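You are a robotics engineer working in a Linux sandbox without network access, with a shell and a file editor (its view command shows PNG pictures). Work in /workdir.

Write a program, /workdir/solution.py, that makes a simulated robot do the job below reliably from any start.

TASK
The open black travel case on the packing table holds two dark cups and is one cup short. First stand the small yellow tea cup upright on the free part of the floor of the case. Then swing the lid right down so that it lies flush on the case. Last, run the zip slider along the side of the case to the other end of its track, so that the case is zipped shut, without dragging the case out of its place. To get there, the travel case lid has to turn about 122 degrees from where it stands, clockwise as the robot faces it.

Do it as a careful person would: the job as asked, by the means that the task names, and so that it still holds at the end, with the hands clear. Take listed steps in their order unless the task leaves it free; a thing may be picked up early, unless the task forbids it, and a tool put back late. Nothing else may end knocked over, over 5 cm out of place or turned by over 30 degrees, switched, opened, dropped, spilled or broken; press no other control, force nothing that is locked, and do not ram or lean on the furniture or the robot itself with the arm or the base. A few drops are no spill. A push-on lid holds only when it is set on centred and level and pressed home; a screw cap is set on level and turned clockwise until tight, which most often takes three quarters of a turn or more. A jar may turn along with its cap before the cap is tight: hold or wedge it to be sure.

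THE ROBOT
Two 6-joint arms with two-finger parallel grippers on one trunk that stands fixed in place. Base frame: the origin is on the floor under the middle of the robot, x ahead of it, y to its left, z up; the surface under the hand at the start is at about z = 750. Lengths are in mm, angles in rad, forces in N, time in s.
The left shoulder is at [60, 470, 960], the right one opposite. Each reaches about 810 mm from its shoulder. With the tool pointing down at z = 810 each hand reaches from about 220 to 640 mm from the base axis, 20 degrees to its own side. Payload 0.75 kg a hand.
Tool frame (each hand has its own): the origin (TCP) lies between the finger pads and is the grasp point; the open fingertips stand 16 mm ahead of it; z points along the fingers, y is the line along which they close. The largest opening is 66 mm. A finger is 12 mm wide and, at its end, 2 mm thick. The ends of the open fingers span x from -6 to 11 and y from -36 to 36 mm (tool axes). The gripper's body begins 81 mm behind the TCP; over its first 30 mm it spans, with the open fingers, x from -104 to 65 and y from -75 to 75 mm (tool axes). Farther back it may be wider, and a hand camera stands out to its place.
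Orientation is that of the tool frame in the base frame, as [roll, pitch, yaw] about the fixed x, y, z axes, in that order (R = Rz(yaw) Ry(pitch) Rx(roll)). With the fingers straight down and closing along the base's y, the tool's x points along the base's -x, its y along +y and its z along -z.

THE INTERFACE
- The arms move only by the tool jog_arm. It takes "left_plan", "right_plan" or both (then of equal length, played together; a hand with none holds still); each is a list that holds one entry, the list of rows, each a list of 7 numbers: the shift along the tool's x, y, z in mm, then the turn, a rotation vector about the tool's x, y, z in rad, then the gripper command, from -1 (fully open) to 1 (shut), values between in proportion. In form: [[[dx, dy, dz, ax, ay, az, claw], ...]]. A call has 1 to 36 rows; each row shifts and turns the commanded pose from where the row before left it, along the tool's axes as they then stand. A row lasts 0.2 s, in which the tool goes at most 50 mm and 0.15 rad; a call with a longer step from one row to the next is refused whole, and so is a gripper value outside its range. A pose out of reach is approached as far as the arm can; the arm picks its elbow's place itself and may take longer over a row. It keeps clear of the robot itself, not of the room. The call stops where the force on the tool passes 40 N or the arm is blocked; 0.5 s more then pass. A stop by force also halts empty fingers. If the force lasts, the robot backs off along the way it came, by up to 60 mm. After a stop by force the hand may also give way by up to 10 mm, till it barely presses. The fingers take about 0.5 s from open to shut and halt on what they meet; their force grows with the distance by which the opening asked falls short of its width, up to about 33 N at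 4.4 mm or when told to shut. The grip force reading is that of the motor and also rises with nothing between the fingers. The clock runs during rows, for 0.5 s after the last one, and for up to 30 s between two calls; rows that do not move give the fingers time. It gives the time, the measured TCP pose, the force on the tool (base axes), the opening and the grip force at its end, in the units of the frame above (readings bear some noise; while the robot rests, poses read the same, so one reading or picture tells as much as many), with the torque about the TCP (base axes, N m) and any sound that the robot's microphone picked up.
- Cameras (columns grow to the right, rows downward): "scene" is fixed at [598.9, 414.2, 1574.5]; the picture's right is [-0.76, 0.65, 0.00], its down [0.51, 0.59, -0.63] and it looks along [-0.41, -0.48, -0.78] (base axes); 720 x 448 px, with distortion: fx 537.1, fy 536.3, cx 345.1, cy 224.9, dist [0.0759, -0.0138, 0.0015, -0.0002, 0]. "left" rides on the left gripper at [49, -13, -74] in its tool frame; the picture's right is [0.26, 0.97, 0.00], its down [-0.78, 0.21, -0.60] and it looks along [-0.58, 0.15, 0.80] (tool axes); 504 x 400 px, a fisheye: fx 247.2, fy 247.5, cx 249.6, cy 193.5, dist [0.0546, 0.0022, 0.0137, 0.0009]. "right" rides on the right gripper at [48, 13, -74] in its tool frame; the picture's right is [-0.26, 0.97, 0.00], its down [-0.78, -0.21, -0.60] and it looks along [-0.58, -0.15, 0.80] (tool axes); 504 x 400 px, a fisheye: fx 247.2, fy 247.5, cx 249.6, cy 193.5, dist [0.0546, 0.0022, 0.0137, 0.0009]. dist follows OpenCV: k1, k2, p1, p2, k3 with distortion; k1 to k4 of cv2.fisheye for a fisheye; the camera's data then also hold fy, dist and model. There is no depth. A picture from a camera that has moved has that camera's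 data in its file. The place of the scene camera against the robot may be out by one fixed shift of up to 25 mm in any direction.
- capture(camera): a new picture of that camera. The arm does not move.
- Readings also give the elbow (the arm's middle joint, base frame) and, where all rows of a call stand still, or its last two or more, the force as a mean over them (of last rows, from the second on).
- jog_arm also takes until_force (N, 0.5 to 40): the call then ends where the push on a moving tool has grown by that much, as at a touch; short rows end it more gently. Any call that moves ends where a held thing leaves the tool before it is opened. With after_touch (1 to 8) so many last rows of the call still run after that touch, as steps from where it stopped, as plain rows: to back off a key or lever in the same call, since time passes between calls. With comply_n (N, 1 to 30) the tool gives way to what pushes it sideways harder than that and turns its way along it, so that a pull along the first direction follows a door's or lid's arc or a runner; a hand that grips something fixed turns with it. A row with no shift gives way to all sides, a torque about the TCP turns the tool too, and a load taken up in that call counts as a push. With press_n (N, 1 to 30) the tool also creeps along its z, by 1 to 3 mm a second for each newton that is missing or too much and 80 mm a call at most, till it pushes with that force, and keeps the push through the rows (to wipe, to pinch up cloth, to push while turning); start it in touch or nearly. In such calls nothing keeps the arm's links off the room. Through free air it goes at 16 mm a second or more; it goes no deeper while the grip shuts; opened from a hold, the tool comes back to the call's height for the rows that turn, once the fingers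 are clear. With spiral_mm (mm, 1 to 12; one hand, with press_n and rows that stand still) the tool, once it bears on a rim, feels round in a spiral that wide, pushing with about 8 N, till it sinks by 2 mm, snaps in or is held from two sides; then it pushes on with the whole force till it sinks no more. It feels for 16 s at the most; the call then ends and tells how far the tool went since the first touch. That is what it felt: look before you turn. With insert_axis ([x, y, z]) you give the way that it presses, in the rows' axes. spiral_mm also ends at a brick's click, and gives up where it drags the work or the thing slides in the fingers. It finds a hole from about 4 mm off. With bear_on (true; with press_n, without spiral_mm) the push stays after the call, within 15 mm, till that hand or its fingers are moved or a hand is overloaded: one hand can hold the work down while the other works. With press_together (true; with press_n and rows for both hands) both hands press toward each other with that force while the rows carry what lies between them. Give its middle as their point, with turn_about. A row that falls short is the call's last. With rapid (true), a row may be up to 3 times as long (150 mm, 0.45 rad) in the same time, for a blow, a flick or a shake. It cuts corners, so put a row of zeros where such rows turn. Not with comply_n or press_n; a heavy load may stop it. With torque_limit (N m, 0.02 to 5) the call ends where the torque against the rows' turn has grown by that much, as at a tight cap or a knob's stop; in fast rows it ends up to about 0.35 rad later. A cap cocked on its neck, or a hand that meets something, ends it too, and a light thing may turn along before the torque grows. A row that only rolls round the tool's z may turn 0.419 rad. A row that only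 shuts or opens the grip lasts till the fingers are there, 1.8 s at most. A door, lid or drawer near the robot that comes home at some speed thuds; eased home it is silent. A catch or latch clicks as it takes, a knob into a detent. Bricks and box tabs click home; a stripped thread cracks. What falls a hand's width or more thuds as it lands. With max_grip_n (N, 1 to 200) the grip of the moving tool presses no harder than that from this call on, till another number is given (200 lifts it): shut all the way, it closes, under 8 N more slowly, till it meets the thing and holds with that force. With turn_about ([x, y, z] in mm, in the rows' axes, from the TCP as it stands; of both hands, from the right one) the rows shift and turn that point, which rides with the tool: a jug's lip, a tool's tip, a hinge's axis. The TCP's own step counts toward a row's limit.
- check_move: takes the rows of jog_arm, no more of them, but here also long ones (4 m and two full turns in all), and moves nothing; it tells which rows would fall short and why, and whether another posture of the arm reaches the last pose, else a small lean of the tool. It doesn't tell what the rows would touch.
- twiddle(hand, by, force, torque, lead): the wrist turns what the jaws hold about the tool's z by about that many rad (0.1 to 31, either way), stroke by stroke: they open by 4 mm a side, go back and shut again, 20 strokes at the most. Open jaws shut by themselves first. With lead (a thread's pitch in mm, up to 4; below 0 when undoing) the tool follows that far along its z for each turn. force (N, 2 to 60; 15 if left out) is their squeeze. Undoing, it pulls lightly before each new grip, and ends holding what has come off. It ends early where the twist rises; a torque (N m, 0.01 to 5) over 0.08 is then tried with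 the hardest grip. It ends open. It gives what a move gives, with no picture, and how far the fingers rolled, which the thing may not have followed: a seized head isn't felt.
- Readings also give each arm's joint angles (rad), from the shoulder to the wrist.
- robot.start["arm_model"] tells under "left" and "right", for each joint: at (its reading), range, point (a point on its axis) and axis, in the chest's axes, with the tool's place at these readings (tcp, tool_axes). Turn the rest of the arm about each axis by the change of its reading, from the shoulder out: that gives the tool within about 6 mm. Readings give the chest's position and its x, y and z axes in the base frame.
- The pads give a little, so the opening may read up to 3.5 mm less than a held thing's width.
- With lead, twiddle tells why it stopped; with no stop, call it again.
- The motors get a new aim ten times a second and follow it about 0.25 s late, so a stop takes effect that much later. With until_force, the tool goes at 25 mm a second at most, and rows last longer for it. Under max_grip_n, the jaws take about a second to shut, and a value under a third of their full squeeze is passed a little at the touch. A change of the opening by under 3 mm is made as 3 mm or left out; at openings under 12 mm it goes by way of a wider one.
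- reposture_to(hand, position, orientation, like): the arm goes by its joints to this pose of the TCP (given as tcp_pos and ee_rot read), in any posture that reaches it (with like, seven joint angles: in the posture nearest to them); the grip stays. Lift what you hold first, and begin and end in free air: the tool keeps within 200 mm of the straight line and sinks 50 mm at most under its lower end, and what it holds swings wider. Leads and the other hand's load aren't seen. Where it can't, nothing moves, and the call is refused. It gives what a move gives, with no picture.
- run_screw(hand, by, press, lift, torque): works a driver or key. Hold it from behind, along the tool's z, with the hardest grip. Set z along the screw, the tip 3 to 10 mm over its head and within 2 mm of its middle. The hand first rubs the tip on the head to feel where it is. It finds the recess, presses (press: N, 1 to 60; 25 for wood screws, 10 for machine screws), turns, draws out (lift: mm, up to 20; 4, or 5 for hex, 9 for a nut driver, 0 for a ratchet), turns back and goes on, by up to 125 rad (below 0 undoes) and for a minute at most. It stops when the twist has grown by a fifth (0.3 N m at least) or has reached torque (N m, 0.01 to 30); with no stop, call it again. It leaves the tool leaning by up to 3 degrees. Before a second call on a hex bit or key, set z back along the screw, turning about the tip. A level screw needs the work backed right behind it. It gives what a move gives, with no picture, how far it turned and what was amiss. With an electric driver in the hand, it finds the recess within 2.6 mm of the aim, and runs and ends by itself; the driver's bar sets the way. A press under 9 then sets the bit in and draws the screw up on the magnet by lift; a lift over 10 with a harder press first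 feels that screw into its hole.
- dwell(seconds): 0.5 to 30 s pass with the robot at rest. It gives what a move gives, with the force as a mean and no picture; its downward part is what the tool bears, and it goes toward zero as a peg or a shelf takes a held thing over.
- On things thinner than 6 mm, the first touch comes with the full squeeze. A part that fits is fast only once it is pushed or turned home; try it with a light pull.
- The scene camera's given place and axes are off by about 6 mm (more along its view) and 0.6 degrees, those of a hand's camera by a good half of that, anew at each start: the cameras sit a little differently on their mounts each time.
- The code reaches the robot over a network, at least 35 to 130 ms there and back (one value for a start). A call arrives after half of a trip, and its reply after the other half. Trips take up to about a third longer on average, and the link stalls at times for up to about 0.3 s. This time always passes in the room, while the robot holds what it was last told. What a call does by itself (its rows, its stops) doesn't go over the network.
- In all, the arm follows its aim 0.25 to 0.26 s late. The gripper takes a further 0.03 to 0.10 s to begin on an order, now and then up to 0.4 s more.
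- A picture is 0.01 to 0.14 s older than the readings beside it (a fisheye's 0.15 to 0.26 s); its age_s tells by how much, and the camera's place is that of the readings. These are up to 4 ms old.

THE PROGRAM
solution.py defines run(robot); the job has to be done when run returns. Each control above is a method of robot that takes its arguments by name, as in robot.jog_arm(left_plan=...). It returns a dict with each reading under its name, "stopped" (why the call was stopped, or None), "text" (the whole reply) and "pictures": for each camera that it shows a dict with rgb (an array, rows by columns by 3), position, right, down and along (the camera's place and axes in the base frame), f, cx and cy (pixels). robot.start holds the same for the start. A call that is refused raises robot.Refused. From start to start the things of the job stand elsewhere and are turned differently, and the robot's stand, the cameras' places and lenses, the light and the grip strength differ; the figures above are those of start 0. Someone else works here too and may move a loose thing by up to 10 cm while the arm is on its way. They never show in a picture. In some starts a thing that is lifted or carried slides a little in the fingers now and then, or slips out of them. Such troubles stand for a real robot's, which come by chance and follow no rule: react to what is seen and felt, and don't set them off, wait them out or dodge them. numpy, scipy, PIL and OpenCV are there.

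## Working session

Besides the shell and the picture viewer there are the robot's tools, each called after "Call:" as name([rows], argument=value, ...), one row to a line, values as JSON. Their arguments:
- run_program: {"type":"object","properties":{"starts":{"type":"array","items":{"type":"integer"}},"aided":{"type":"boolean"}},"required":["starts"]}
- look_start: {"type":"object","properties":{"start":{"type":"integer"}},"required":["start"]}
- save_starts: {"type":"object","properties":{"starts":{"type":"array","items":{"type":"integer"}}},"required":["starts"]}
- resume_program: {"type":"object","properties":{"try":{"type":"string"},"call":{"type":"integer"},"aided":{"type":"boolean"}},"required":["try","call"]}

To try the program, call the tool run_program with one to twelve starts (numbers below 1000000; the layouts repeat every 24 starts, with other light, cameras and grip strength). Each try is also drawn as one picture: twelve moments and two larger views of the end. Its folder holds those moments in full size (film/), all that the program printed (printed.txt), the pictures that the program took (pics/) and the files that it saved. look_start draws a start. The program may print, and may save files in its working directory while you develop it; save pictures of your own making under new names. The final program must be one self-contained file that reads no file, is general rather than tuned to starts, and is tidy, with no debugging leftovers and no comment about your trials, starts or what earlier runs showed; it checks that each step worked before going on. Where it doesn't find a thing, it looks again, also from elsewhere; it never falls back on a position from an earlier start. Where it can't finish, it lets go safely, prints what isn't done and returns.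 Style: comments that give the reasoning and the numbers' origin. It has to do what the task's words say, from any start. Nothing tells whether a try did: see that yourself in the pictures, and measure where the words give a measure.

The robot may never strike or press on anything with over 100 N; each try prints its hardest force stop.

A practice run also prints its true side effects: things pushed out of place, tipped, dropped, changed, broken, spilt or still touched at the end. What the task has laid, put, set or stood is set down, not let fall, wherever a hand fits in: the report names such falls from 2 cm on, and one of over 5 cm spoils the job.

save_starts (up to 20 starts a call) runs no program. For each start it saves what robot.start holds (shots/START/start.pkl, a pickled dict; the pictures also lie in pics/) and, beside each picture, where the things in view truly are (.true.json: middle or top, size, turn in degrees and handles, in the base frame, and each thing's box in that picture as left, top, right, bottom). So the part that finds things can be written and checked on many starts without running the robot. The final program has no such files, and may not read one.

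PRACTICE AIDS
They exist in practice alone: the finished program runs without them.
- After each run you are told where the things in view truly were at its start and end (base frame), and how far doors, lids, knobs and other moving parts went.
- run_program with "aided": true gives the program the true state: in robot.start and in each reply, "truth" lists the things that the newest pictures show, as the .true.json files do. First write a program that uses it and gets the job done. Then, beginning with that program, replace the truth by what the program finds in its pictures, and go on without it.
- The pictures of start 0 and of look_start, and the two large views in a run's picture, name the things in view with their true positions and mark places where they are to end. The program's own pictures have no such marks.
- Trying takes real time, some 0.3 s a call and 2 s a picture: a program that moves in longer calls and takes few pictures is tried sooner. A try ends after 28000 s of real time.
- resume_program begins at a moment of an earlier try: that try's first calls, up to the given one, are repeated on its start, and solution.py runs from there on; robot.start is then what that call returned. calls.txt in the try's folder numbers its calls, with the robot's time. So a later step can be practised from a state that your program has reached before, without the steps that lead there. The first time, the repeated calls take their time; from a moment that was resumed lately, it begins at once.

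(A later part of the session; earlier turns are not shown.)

Call:
run_program(starts=[1008,1009,1010,1011,1012,1013,1014,1015,1016,1017,1018,1019])

```text
start 1008: the program ran to its end; ended at 127 s after 106 calls; force stops 0; side effects: none; picture: runs/029_start1008/film.png
truly, at the start (base frame, mm): tea cup middle [307.0, -224.0, 767.0], turned 27.0 degrees; travel case top [400.0, 50.0, 755.0], turned 1.0 degrees; travel case lid middle [399.0, 245.0, 868.0], turned to 125.0 degrees (shut 0.0, open 125.0); zip slider middle [301.0, 5.0, 798.0], slid to 95.0 (shut 0.0, open 95.0); tea cup middle [368.0, 90.0, 771.0], turned 1.0 degrees; tea cup middle [432.0, 85.0, 771.0], turned 1.0 degrees; travel case middle [400.0, 50.0, 773.0], turned 0.0 degrees; dial middle [530.0, 300.0, 798.0], turned to 0.0 degrees (shut 0.0, open 355.0); tea timer middle [530.0, 300.0, 767.0], turned -90.0 degrees; pressed tea button middle [530.0, -175.0, 761.0], turned -90.0 degrees; tea dish middle [530.0, -190.0, 759.0], turned -90.0 degrees; pressed tea button middle [530.0, -205.0, 761.0], turned -90.0 degrees
truly, at the end (base frame, mm): travel case lid middle [398.0, 54.0, 836.0], turned to 3.8 degrees (shut 0.0, open 125.0); zip slider middle [300.0, 102.0, 798.0], slid to -0.0 (shut 0.0, open 95.0); tasting bowl middle [540.0, -340.0, 773.0], turned -90.0 degrees; small gift box lid middle [560.0, -520.0, 837.0], turned -88.0 degrees; pressed tea button middle [530.0, -205.0, 761.0], turned -90.0 degrees; dial middle [530.0, 300.0, 798.0], turned to 0.0 degrees (shut 0.0, open 355.0); tea scale tare button middle [514.0, 415.0, 769.0], slid to -0.0 (shut 0.0, open 2.0); tea dish middle [530.0, -190.0, 759.0], turned -90.0 degrees; pressed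 tea button middle [530.0, -175.0, 761.0], turned -90.0 degrees; tea timer middle [530.0, 300.0, 767.0], turned -90.0 degrees; small gift box middle [560.0, -520.0, 798.0], turned -88.0 degrees
truly, parts that move: travel case lid turns from 0 (shut) to 125 (open) degrees: 125 at the start, 2.7 to 125 on the way, 3.8 at the end; zip slider slides from 0 (shut) to 95 (open) mm: 95 at the start, -0 to 95 on the way, -0 at the end; dial turns from 0 (shut) to 355 (open) degrees: 0 at the start, 0 to 0 on the way, 0 at the end; tea scale tare button slides from 0 (shut) to 2 (open) mm: -0 at the start, -0 to -0 on the way, -0 at the end
Done: readying the left hand
Done: readying the right hand
Done: standing the cup in the case
Done: closing the lid
Done: running the zip

start 1009: the program ran to its end; ended at 133 s after 115 calls; force stops 0; side effects: none; picture: runs/029_start1009/film.png
truly, at the start (base frame, mm): tea cup middle [292.0, -127.0, 767.0], turned -29.0 degrees; travel case top [400.0, 100.0, 755.0], turned 1.0 degrees; travel case lid middle [399.0, 295.0, 868.0], turned to 125.0 degrees (shut 0.0, open 125.0); zip slider middle [301.0, 55.0, 798.0], slid to 95.0 (shut 0.0, open 95.0); tea cup middle [368.0, 140.0, 771.0], turned 1.0 degrees; tea cup middle [432.0, 135.0, 771.0], turned 1.0 degrees; travel case middle [400.0, 100.0, 773.0], turned 0.0 degrees; dial middle [530.0, 350.0, 798.0], turned to 0.0 degrees (shut 0.0, open 355.0); tea timer middle [530.0, 350.0, 767.0], turned -90.0 degrees; pressed tea button middle [530.0, -125.0, 761.0], turned -90.0 degrees; tea scale tare button middle [514.0, 465.0, 769.0], slid to -0.0 (shut 0.0, open 2.0); tea dish middle [530.0, -140.0, 759.0], turned -90.0 degrees; pressed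 tea button middle [530.0, -155.0, 761.0], turned -90.0 degrees
truly, at the end (base frame, mm): travel case lid middle [399.0, 99.0, 835.0], turned to 3.8 degrees (shut 0.0, open 125.0); zip slider middle [303.0, 151.0, 798.0], slid to -0.0 (shut 0.0, open 95.0); small gift box lid middle [560.0, -470.0, 837.0], turned -88.0 degrees; tasting bowl middle [540.0, -290.0, 773.0], turned -90.0 degrees; dial middle [530.0, 350.0, 798.0], turned to 0.0 degrees (shut 0.0, open 355.0); tea scale tare button middle [514.0, 465.0, 769.0], slid to -0.0 (shut 0.0, open 2.0); tea timer middle [530.0, 350.0, 767.0], turned -90.0 degrees; small gift box middle [560.0, -470.0, 798.0], turned -88.0 degrees; pressed tea button middle [530.0, -155.0, 761.0], turned -90.0 degrees; tea dish middle [530.0, -140.0, 759.0], turned -90.0 degrees; pressed tea button middle [530.0, -125.0, 761.0], turned -90.0 degrees
truly, parts that move: travel case lid turns from 0 (shut) to 125 (open) degrees: 125 at the start, 2.6 to 125 on the way, 3.8 at the end; zip slider slides from 0 (shut) to 95 (open) mm: 95 at the start, -0 to 95 on the way, -0 at the end; dial turns from 0 (shut) to 355 (open) degrees: 0 at the start, 0 to 0 on the way, 0 at the end; tea scale tare button slides from 0 (shut) to 2 (open) mm: -0 at the start, -0 to -0 on the way, -0 at the end
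Done: readying the left hand
Done: readying the right hand
Done: standing the cup in the case
Done: closing the lid
Done: running the zip

start 1010: the program ran to its end; ended at 165 s after 136 calls; force stops 0; side effects: none; picture: runs/029_start1010/film.png
truly, at the start (base frame, mm): tea cup middle [395.0, -221.0, 767.0], turned 43.0 degrees; travel case top [400.0, 100.0, 755.0], turned 1.0 degrees; travel case lid middle [399.0, 295.0, 868.0], turned to 125.0 degrees (shut 0.0, open 125.0); zip slider middle [301.0, 55.0, 798.0], slid to 95.0 (shut 0.0, open 95.0); tea cup middle [368.0, 140.0, 771.0], turned 1.0 degrees; tea cup middle [432.0, 135.0, 771.0], turned 1.0 degrees; travel case middle [400.0, 100.0, 773.0], turned 0.0 degrees; dial middle [530.0, 350.0, 798.0], turned to 0.0 degrees (shut 0.0, open 355.0); pressed tea button middle [530.0, -125.0, 761.0], turned -90.0 degrees; tea dish middle [530.0, -140.0, 759.0], turned -90.0 degrees; pressed tea button middle [530.0, -155.0, 761.0], turned -90.0 degrees; tea timer middle [530.0, 350.0, 767.0], turned -90.0 degrees
truly, at the end (base frame, mm): travel case lid middle [398.0, 101.0, 836.0], turned to 3.9 degrees (shut 0.0, open 125.0); zip slider middle [302.0, 153.0, 798.0], slid to -0.0 (shut 0.0, open 95.0); small gift box lid middle [560.0, -470.0, 837.0], turned -88.0 degrees; tasting bowl middle [540.0, -290.0, 773.0], turned -90.0 degrees; dial middle [530.0, 350.0, 798.0], turned to 0.0 degrees (shut 0.0, open 355.0); tea scale tare button middle [514.0, 465.0, 769.0], slid to -0.0 (shut 0.0, open 2.0); tea timer middle [530.0, 350.0, 767.0], turned -90.0 degrees; small gift box middle [560.0, -470.0, 798.0], turned -88.0 degrees; pressed tea button middle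 [530.0, -155.0, 761.0], turned -90.0 degrees; tea dish middle [530.0, -140.0, 759.0], turned -90.0 degrees; pressed tea button middle [530.0, -125.0, 761.0], turned -90.0 degrees
truly, parts that move: travel case lid turns from 0 (shut) to 125 (open) degrees: 125 at the start, 2.6 to 125 on the way, 3.9 at the end; zip slider slides from 0 (shut) to 95 (open) mm: 95 at the start, -0 to 95 on the way, -0 at the end; dial turns from 0 (shut) to 355 (open) degrees: 0 at the start, 0 to 0 on the way, 0 at the end; tea scale tare button slides from 0 (shut) to 2 (open) mm: -0 at the start, -0 to -0 on the way, -0 at the end
Done: readying the left hand
Done: readying the right hand
Done: standing the cup in the case
Done: closing the lid
Setback in running the zip: the slider is 3 mm short of the end
Done: running the zip

start 1011: the program ran to its end; ended at 130 s after 107 calls; force stops 0; side effects: none; picture: runs/029_start1011/film.png
truly, at the start (base frame, mm): tea cup middle [376.0, -205.0, 767.0], turned 83.0 degrees; travel case top [400.0, 50.0, 755.0], turned 1.0 degrees; travel case lid middle [399.0, 245.0, 868.0], turned to 125.0 degrees (shut 0.0, open 125.0); zip slider middle [301.0, 5.0, 798.0], slid to 95.0 (shut 0.0, open 95.0); tea cup middle [368.0, 90.0, 771.0], turned 1.0 degrees; tea cup middle [432.0, 85.0, 771.0], turned 1.0 degrees; travel case middle [400.0, 50.0, 773.0], turned 0.0 degrees; dial middle [530.0, 300.0, 798.0], turned to 0.0 degrees (shut 0.0, open 355.0); tea timer middle [530.0, 300.0, 767.0], turned -90.0 degrees; pressed tea button middle [530.0, -175.0, 761.0], turned -90.0 degrees; tea dish middle [530.0, -190.0, 759.0], turned -90.0 degrees; pressed tea button middle [530.0, -205.0, 761.0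], turned -90.0 degrees
truly, at the end (base frame, mm): travel case lid middle [399.0, 56.0, 836.0], turned to 3.8 degrees (shut 0.0, open 125.0); zip slider middle [302.0, 105.0, 798.0], slid to -0.0 (shut 0.0, open 95.0); tasting bowl middle [540.0, -340.0, 773.0], turned -90.0 degrees; small gift box lid middle [560.0, -520.0, 837.0], turned -88.0 degrees; pressed tea button middle [530.0, -205.0, 761.0], turned -90.0 degrees; dial middle [530.0, 300.0, 798.0], turned to 0.0 degrees (shut 0.0, open 355.0); tea scale tare button middle [514.0, 415.0, 769.0], slid to -0.0 (shut 0.0, open 2.0); tea dish middle [530.0, -190.0, 759.0], turned -90.0 degrees; pressed tea button middle [530.0, -175.0, 761.0], turned -90.0 degrees; tea timer middle [530.0, 300.0, 767.0], turned -90.0 degrees; small gift box middle [560.0, -520.0, 798.0], turned -88.0 degrees
truly, parts that move: travel case lid turns from 0 (shut) to 125 (open) degrees: 125 at the start, 2.7 to 125 on the way, 3.8 at the end; zip slider slides from 0 (shut) to 95 (open) mm: 95 at the start, -0 to 95 on the way, -0 at the end; dial turns from 0 (shut) to 355 (open) degrees: 0 at the start, 0 to 0 on the way, 0 at the end; tea scale tare button slides from 0 (shut) to 2 (open) mm: -0 at the start, -0 to -0 on the way, -0 at the end
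Done: readying the left hand
Done: readying the right hand
Done: standing the cup in the case
Done: closing the lid
Done: running the zip

start 1012: the program ran to its end; ended at 133 s after 114 calls; force stops 0; side effects: none; picture: runs/029_start1012/film.png
truly, at the start (base frame, mm): tea cup middle [376.0, -228.0, 767.0], turned 153.0 degrees; travel case top [450.0, 50.0, 755.0], turned 1.0 degrees; travel case lid middle [449.0, 245.0, 868.0], turned to 125.0 degrees (shut 0.0, open 125.0); zip slider middle [351.0, 5.0, 798.0], slid to 95.0 (shut 0.0, open 95.0); tea cup middle [418.0, 90.0, 771.0], turned 1.0 degrees; travel case middle [450.0, 50.0, 773.0], turned 0.0 degrees; tea cup middle [482.0, 85.0, 771.0], turned 1.0 degrees
truly, at the end (base frame, mm): travel case lid middle [449.0, 54.0, 836.0], turned to 3.8 degrees (shut 0.0, open 125.0); zip slider middle [351.0, 103.0, 798.0], slid to -0.0 (shut 0.0, open 95.0); tasting bowl middle [590.0, -340.0, 773.0], turned -90.0 degrees; pressed tea button middle [580.0, -205.0, 761.0], turned -90.0 degrees; small gift box lid middle [610.0, -520.0, 837.0], turned -88.0 degrees; tea dish middle [580.0, -190.0, 759.0], turned -90.0 degrees; pressed tea button middle [580.0, -175.0, 761.0], turned -90.0 degrees
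truly, parts that move: travel case lid turns from 0 (shut) to 125 (open) degrees: 125 at the start, 2.7 to 125 on the way, 3.8 at the end; zip slider slides from 0 (shut) to 95 (open) mm: 95 at the start, -0 to 95 on the way, -0 at the end; tea scale tare button slides from 0 (shut) to 2 (open) mm: -0 at the start, -0 to -0 on the way, -0 at the end; dial turns from 0 (shut) to 355 (open) degrees: 0 at the start, 0 to 0 on the way, 0 at the end
Done: readying the left hand
Done: readying the right hand
Done: standing the cup in the case
Done: closing the lid
Done: running the zip

start 1013: the program ran to its end; ended at 127 s after 105 calls; force stops 0; side effects: none; picture: runs/029_start1013/film.png
truly, at the start (base frame, mm): tea cup middle [393.0, -232.0, 767.0], turned 26.0 degrees; travel case top [400.0, 50.0, 755.0], turned 1.0 degrees; travel case lid middle [399.0, 245.0, 868.0], turned to 125.0 degrees (shut 0.0, open 125.0); zip slider middle [301.0, 5.0, 798.0], slid to 95.0 (shut 0.0, open 95.0); tea cup middle [368.0, 90.0, 771.0], turned 1.0 degrees; tea cup middle [432.0, 85.0, 771.0], turned 1.0 degrees; travel case middle [400.0, 50.0, 773.0], turned 0.0 degrees; pressed tea button middle [530.0, -175.0, 761.0], turned -90.0 degrees; tea dish middle [530.0, -190.0, 759.0], turned -90.0 degrees; pressed tea button middle [530.0, -205.0, 761.0], turned -90.0 degrees
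truly, at the end (base frame, mm): travel case lid middle [400.0, 47.0, 836.0], turned to 3.8 degrees (shut 0.0, open 125.0); zip slider middle [304.0, 100.0, 798.0], slid to -0.0 (shut 0.0, open 95.0); tasting bowl middle [540.0, -340.0, 773.0], turned -90.0 degrees; small gift box lid middle [560.0, -520.0, 837.0], turned -88.0 degrees; pressed tea button middle [530.0, -205.0, 761.0], turned -90.0 degrees; dial middle [530.0, 300.0, 798.0], turned to 0.0 degrees (shut 0.0, open 355.0); tea scale tare button middle [514.0, 415.0, 769.0], slid to -0.0 (shut 0.0, open 2.0); tea dish middle [530.0, -190.0, 759.0], turned -90.0 degrees; pressed tea button middle [530.0, -175.0, 761.0], turned -90.0 degrees; tea timer middle [530.0, 300.0, 767.0], turned -90.0 degrees; small gift box middle [560.0, -520.0, 798.0], turned -88.0 degrees
truly, parts that move: travel case lid turns from 0 (shut) to 125 (open) degrees: 125 at the start, 2.7 to 125 on the way, 3.8 at the end; zip slider slides from 0 (shut) to 95 (open) mm: 95 at the start, -0 to 95 on the way, -0 at the end; dial turns from 0 (shut) to 355 (open) degrees: 0 at the start, 0 to 0 on the way, 0 at the end; tea scale tare button slides from 0 (shut) to 2 (open) mm: -0 at the start, -0 to -0 on the way, -0 at the end
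Done: readying the left hand
Done: readying the right hand
Done: standing the cup in the case
Done: closing the lid
Done: running the zip

start 1014: the program ran to its end; ended at 128 s after 106 calls; force stops 0; side effects: none; picture: runs/029_start1014/film.png
truly, at the start (base frame, mm): tea cup middle [305.0, -135.0, 767.0], turned 172.0 degrees; travel case top [450.0, 50.0, 755.0], turned 1.0 degrees; travel case lid middle [449.0, 245.0, 868.0], turned to 125.0 degrees (shut 0.0, open 125.0); zip slider middle [351.0, 5.0, 798.0], slid to 95.0 (shut 0.0, open 95.0); tea cup middle [418.0, 90.0, 771.0], turned 1.0 degrees; tea cup middle [482.0, 85.0, 771.0], turned 1.0 degrees; travel case middle [450.0, 50.0, 773.0], turned 0.0 degrees; dial middle [580.0, 300.0, 798.0], turned to 0.0 degrees (shut 0.0, open 355.0); tea timer middle [580.0, 300.0, 767.0], turned -90.0 degrees
truly, at the end (base frame, mm): travel case lid middle [449.0, 52.0, 835.0], turned to 3.7 degrees (shut 0.0, open 125.0); zip slider middle [352.0, 103.0, 798.0], slid to -0.0 (shut 0.0, open 95.0); tasting bowl middle [590.0, -340.0, 773.0], turned -90.0 degrees; tea scale tare button middle [564.0, 415.0, 769.0], slid to -0.0 (shut 0.0, open 2.0); dial middle [580.0, 300.0, 798.0], turned to 0.0 degrees (shut 0.0, open 355.0); small gift box lid middle [610.0, -520.0, 837.0], turned -88.0 degrees; pressed tea button middle [580.0, -205.0, 761.0], turned -90.0 degrees; tea dish middle [580.0, -190.0, 759.0], turned -90.0 degrees; pressed tea button middle [580.0, -175.0, 761.0], turned -90.0 degrees; tea timer middle [580.0, 300.0, 767.0], turned -90.0 degrees
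truly, parts that move: travel case lid turns from 0 (shut) to 125 (open) degrees: 125 at the start, 2.7 to 125 on the way, 3.7 at the end; zip slider slides from 0 (shut) to 95 (open) mm: 95 at the start, -0 to 95 on the way, -0 at the end; dial turns from 0 (shut) to 355 (open) degrees: 0 at the start, 0 to 0 on the way, 0 at the end; tea scale tare button slides from 0 (shut) to 2 (open) mm: -0 at the start, -0 to -0 on the way, -0 at the end
Done: readying the left hand
Done: readying the right hand
Done: standing the cup in the case
Done: closing the lid
Done: running the zip

start 1015: the program ran to its end; ended at 123 s after 106 calls; force stops 0; side effects: none; picture: runs/029_start1015/film.png
truly, at the start (base frame, mm): tea cup middle [290.0, -176.0, 767.0], turned -75.0 degrees; travel case top [400.0, 100.0, 755.0], turned 1.0 degrees; travel case lid middle [399.0, 295.0, 868.0], turned to 125.0 degrees (shut 0.0, open 125.0); zip slider middle [301.0, 55.0, 798.0], slid to 95.0 (shut 0.0, open 95.0); tea cup middle [368.0, 140.0, 771.0], turned 1.0 degrees; tea cup middle [432.0, 135.0, 771.0], turned 1.0 degrees; dial middle [530.0, 350.0, 798.0], turned to 0.0 degrees (shut 0.0, open 355.0); travel case middle [400.0, 100.0, 773.0], turned 0.0 degrees; tea timer middle [530.0, 350.0, 767.0], turned -90.0 degrees; small gift box lid middle [560.0, -470.0, 837.0], turned -88.0 degrees; tea scale tare button middle [514.0, 465.0, 769.0], slid to -0.0 (shut 0.0, open 2.0)
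truly, at the end (base frame, mm): travel case lid middle [399.0, 97.0, 835.0], turned to 3.7 degrees (shut 0.0, open 125.0); zip slider middle [303.0, 149.0, 798.0], slid to 0.0 (shut 0.0, open 95.0); small gift box lid middle [560.0, -470.0, 837.0], turned -88.0 degrees; tasting bowl middle [540.0, -290.0, 773.0], turned -90.0 degrees; dial middle [530.0, 350.0, 798.0], turned to 0.0 degrees (shut 0.0, open 355.0); tea scale tare button middle [514.0, 465.0, 769.0], slid to -0.0 (shut 0.0, open 2.0); tea timer middle [530.0, 350.0, 767.0], turned -90.0 degrees; small gift box middle [560.0, -470.0, 798.0], turned -88.0 degrees; pressed tea button middle [530.0, -155.0, 761.0], turned -90.0 degrees; tea dish middle [530.0, -140.0, 759.0], turned -90.0 degrees; pressed tea button middle [530.0, -125.0, 761.0], turned -90.0 degrees
truly, parts that move: travel case lid turns from 0 (shut) to 125 (open) degrees: 125 at the start, 2.6 to 125 on the way, 3.7 at the end; zip slider slides from 0 (shut) to 95 (open) mm: 95 at the start, -0 to 95 on the way, 0 at the end; dial turns from 0 (shut) to 355 (open) degrees: 0 at the start, 0 to 0 on the way, 0 at the end; tea scale tare button slides from 0 (shut) to 2 (open) mm: -0 at the start, -0 to -0 on the way, -0 at the end
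Done: readying the left hand
Done: readying the right hand
Done: standing the cup in the case
Done: closing the lid
Done: running the zip

start 1016: the program ran to its end; ended at 122 s after 106 calls; force stops 0; side effects: none; picture: runs/029_start1016/film.png
truly, at the start (base frame, mm): tea cup middle [386.0, -138.0, 767.0], turned 89.0 degrees; travel case top [400.0, 50.0, 755.0], turned 1.0 degrees; travel case lid middle [399.0, 245.0, 868.0], turned to 125.0 degrees (shut 0.0, open 125.0); zip slider middle [301.0, 5.0, 798.0], slid to 95.0 (shut 0.0, open 95.0); tea cup middle [368.0, 90.0, 771.0], turned 1.0 degrees; travel case middle [400.0, 50.0, 773.0], turned 0.0 degrees; tea cup middle [432.0, 85.0, 771.0], turned 1.0 degrees; pressed tea button middle [530.0, -175.0, 761.0], turned -90.0 degrees; tea dish middle [530.0, -190.0, 759.0], turned -90.0 degrees; pressed tea button middle [530.0, -205.0, 761.0], turned -90.0 degrees
truly, at the end (base frame, mm): travel case lid middle [401.0, 47.0, 835.0], turned to 3.7 degrees (shut 0.0, open 125.0); zip slider middle [305.0, 101.0, 798.0], slid to -0.0 (shut 0.0, open 95.0); tasting bowl middle [540.0, -340.0, 773.0], turned -90.0 degrees; small gift box lid middle [560.0, -520.0, 837.0], turned -88.0 degrees; dial middle [530.0, 300.0, 798.0], turned to 0.0 degrees (shut 0.0, open 355.0); pressed tea button middle [530.0, -205.0, 761.0], turned -90.0 degrees; tea dish middle [530.0, -190.0, 759.0], turned -90.0 degrees; pressed tea button middle [530.0, -175.0, 761.0], turned -90.0 degrees; tea timer middle [530.0, 300.0, 767.0], turned -90.0 degrees; small gift box middle [560.0, -520.0, 798.0], turned -88.0 degrees; tea scale middle [600.0, 470.0, 759.0], turned -90.0 degrees
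truly, parts that move: travel case lid turns from 0 (shut) to 125 (open) degrees: 125 at the start, 2.7 to 125 on the way, 3.7 at the end; zip slider slides from 0 (shut) to 95 (open) mm: 95 at the start, -0 to 95 on the way, -0 at the end; tea scale tare button slides from 0 (shut) to 2 (open) mm: -0 at the start, -0 to -0 on the way, -0 at the end; dial turns from 0 (shut) to 355 (open) degrees: 0 at the start, 0 to 0 on the way, 0 at the end
Done: readying the left hand
Done: readying the right hand
Done: standing the cup in the case
Done: closing the lid
Done: running the zip

start 1017: the program ran to its end; ended at 129 s after 107 calls; force stops 0; side effects: none; picture: runs/029_start1017/film.png
truly, at the start (base frame, mm): tea cup middle [405.0, -251.0, 767.0], turned -109.0 degrees; travel case top [400.0, 50.0, 755.0], turned 1.0 degrees; travel case lid middle [399.0, 245.0, 868.0], turned to 125.0 degrees (shut 0.0, open 125.0); zip slider middle [301.0, 5.0, 798.0], slid to 95.0 (shut 0.0, open 95.0); tea cup middle [368.0, 90.0, 771.0], turned 1.0 degrees; travel case middle [400.0, 50.0, 773.0], turned 0.0 degrees; tea cup middle [432.0, 85.0, 771.0], turned 1.0 degrees; pressed tea button middle [530.0, -175.0, 761.0], turned -90.0 degrees; tea dish middle [530.0, -190.0, 759.0], turned -90.0 degrees; pressed tea button middle [530.0, -205.0, 761.0], turned -90.0 degrees; dial middle [530.0, 300.0, 798.0], turned to 0.0 degrees (shut 0.0, open 355.0)
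truly, at the end (base frame, mm): travel case lid middle [400.0, 53.0, 835.0], turned to 3.7 degrees (shut 0.0, open 125.0); zip slider middle [302.0, 102.0, 798.0], slid to -0.0 (shut 0.0, open 95.0); tasting bowl middle [540.0, -340.0, 773.0], turned -90.0 degrees; small gift box lid middle [560.0, -520.0, 837.0], turned -88.0 degrees; pressed tea button middle [530.0, -205.0, 761.0], turned -90.0 degrees; dial middle [530.0, 300.0, 798.0], turned to 0.0 degrees (shut 0.0, open 355.0); tea scale tare button middle [514.0, 415.0, 769.0], slid to -0.0 (shut 0.0, open 2.0); tea dish middle [530.0, -190.0, 759.0], turned -90.0 degrees; pressed tea button middle [530.0, -175.0, 761.0], turned -90.0 degrees; tea timer middle [530.0, 300.0, 767.0], turned -90.0 degrees; small gift box middle [560.0, -520.0, 798.0], turned -88.0 degrees
truly, parts that move: travel case lid turns from 0 (shut) to 125 (open) degrees: 125 at the start, 2.7 to 125 on the way, 3.7 at the end; zip slider slides from 0 (shut) to 95 (open) mm: 95 at the start, -0 to 95 on the way, -0 at the end; dial turns from 0 (shut) to 355 (open) degrees: 0 at the start, 0 to 0 on the way, 0 at the end; tea scale tare button slides from 0 (shut) to 2 (open) mm: -0 at the start, -0 to -0 on the way, -0 at the end
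Done: readying the left hand
Done: readying the right hand
Done: standing the cup in the case
Done: closing the lid
Done: running the zip

start 1018: the program ran to its end; ended at 133 s after 106 calls; force stops 0; side effects: none; picture: runs/029_start1018/film.png
truly, at the start (base frame, mm): tea cup middle [357.0, -178.0, 767.0], turned 157.0 degrees; travel case top [350.0, 50.0, 755.0], turned 1.0 degrees; travel case lid middle [349.0, 245.0, 868.0], turned to 125.0 degrees (shut 0.0, open 125.0); zip slider middle [251.0, 5.0, 798.0], slid to 95.0 (shut 0.0, open 95.0); travel case middle [350.0, 50.0, 773.0], turned 0.0 degrees; tea cup middle [318.0, 90.0, 771.0], turned 1.0 degrees; tea cup middle [382.0, 85.0, 771.0], turned 1.0 degrees; pressed tea button middle [480.0, -175.0, 761.0], turned -90.0 degrees; tea dish middle [480.0, -190.0, 759.0], turned -90.0 degrees; pressed tea button middle [480.0, -205.0, 761.0], turned -90.0 degrees
truly, at the end (base frame, mm): travel case lid middle [349.0, 51.0, 836.0], turned to 3.9 degrees (shut 0.0, open 125.0); zip slider middle [254.0, 104.0, 798.0], slid to -0.0 (shut 0.0, open 95.0); tasting bowl middle [490.0, -340.0, 773.0], turned -90.0 degrees; small gift box lid middle [510.0, -520.0, 837.0], turned -88.0 degrees; pressed tea button middle [480.0, -205.0, 761.0], turned -90.0 degrees; dial middle [480.0, 300.0, 798.0], turned to 0.0 degrees (shut 0.0, open 355.0); tea dish middle [480.0, -190.0, 759.0], turned -90.0 degrees; pressed tea button middle [480.0, -175.0, 761.0], turned -90.0 degrees; tea timer middle [480.0, 300.0, 767.0], turned -90.0 degrees; small gift box middle [510.0, -520.0, 798.0], turned -88.0 degrees; tea scale middle [550.0, 470.0, 759.0], turned -90.0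 degrees; teaspoon middle [495.0, 590.0, 757.0], turned 0.0 degrees
truly, parts that move: travel case lid turns from 0 (shut) to 125 (open) degrees: 125 at the start, 2.6 to 125 on the way, 3.9 at the end; zip slider slides from 0 (shut) to 95 (open) mm: 95 at the start, -0 to 95 on the way, -0 at the end; tea scale tare button slides from 0 (shut) to 2 (open) mm: -0 at the start, -0 to -0 on the way, -0 at the end; dial turns from 0 (shut) to 355 (open) degrees: 0 at the start, 0 to 0 on the way, 0 at the end
Done: readying the left hand
Done: readying the right hand
Done: standing the cup in the case
Done: closing the lid
Done: running the zip

start 1019: the program ran to its end; ended at 125 s after 110 calls; force stops 0; side effects: none; picture: runs/029_start1019/film.png
truly, at the start (base frame, mm): tea cup middle [255.0, -44.0, 767.0], turned -179.0 degrees; travel case top [400.0, 100.0, 755.0], turned 1.0 degrees; travel case lid middle [399.0, 295.0, 868.0], turned to 125.0 degrees (shut 0.0, open 125.0); zip slider middle [301.0, 55.0, 798.0], slid to 95.0 (shut 0.0, open 95.0); tea cup middle [368.0, 140.0, 771.0], turned 1.0 degrees; tea cup middle [432.0, 135.0, 771.0], turned 1.0 degrees; travel case middle [400.0, 100.0, 773.0], turned 0.0 degrees; small gift box lid middle [560.0, -470.0, 837.0], turned -88.0 degrees; dial middle [530.0, 350.0, 798.0], turned to 0.0 degrees (shut 0.0, open 355.0)
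truly, at the end (base frame, mm): travel case lid middle [399.0, 98.0, 835.0], turned to 3.6 degrees (shut 0.0, open 125.0); zip slider middle [302.0, 149.0, 798.0], slid to -0.0 (shut 0.0, open 95.0); small gift box lid middle [560.0, -470.0, 837.0], turned -88.0 degrees; tasting bowl middle [540.0, -290.0, 773.0], turned -90.0 degrees; dial middle [530.0, 350.0, 798.0], turned to 0.0 degrees (shut 0.0, open 355.0); tea timer middle [530.0, 350.0, 767.0], turned -90.0 degrees; pressed tea button middle [530.0, -155.0, 761.0], turned -90.0 degrees; small gift box middle [560.0, -470.0, 798.0], turned -88.0 degrees; tea dish middle [530.0, -140.0, 759.0], turned -90.0 degrees; pressed tea button middle [530.0, -125.0, 761.0], turned -90.0 degrees
truly, parts that move: travel case lid turns from 0 (shut) to 125 (open) degrees: 125 at the start, 2.6 to 125 on the way, 3.6 at the end; zip slider slides from 0 (shut) to 95 (open) mm: 95 at the start, -0 to 95 on the way, -0 at the end; dial turns from 0 (shut) to 355 (open) degrees: 0 at the start, 0 to 0 on the way, 0 at the end; tea scale tare button slides from 0 (shut) to 2 (open) mm: -0 at the start, -0 to -0 on the way, -0 at the end
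Done: readying the left hand
Done: readying the right hand
Done: standing the cup in the case
Done: closing the lid
Done: running the zip
```

```bash
cd /workdir && ls runs/029_start1010 runs/029_start1010/film; ls runs/029_start1010/pics | grep png | tr '\n' ' '; cat > dev/verify.py <<'E'
import sys,glob,cv2,numpy as np
ims=[];ends=[]
for run in sys.argv[1:]:
    f=sorted(glob.glob(run+'/pics/*_right.png'))[-1]
    im=cv2.resize(cv2.imread(f)[20:330,60:444],(320,258)); cv2.putText(im,run[-4:],(4,20),0,.7,(0,0,255),2); ims.append(im)
    f=sorted(glob.glob(run+'/pics/*_left.png'))[-1]
    im=cv2.resize(cv2.imread(f)[20:330,60:444],(320,258)); cv2.putText(im,run[-4:],(4,20),0,.7,(0,0,255),2); ends.append(im)
for L,n in ((ims,'cups'),(ends,'ends')):
    while len(L)%4: L.append(L[0]*0)
    cv2.imwrite(f'pics/{n}.png',np.vstack([np.hstack(L[i:i+4]) for i in range(0,len(L),4)]))
E
python3 dev/verify.py runs/029*
```

```text
runs/029_start1010:
calls.txt
film
film.png
pics
printed.txt
solution.py

runs/029_start1010/film:
00_0s.png
01_16s.png
02_23s.png
03_41s.png
04_58s.png
05_81s.png
06_100s.png
07_114s.png
08_118s.png
09_126s.png
10_151s.png
11_165s.png
000_left.png 000_right.png 000_scene.png 004_left.png 008_left.png 014_right.png 017_right.png 020_scene.png 021_scene.png 024_right.png 028_right.png 032_right.png 036_right.png 046_right.png 067_right.png 073_left.png 085_left.png 094_left.png 097_left.png 108_scene.png 110_scene.png 112_scene.png 114_scene.png 116_scene.png 118_scene.png 126_left.png 136_left.png 140_left.png 149_scene.png 156_left.png 
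```

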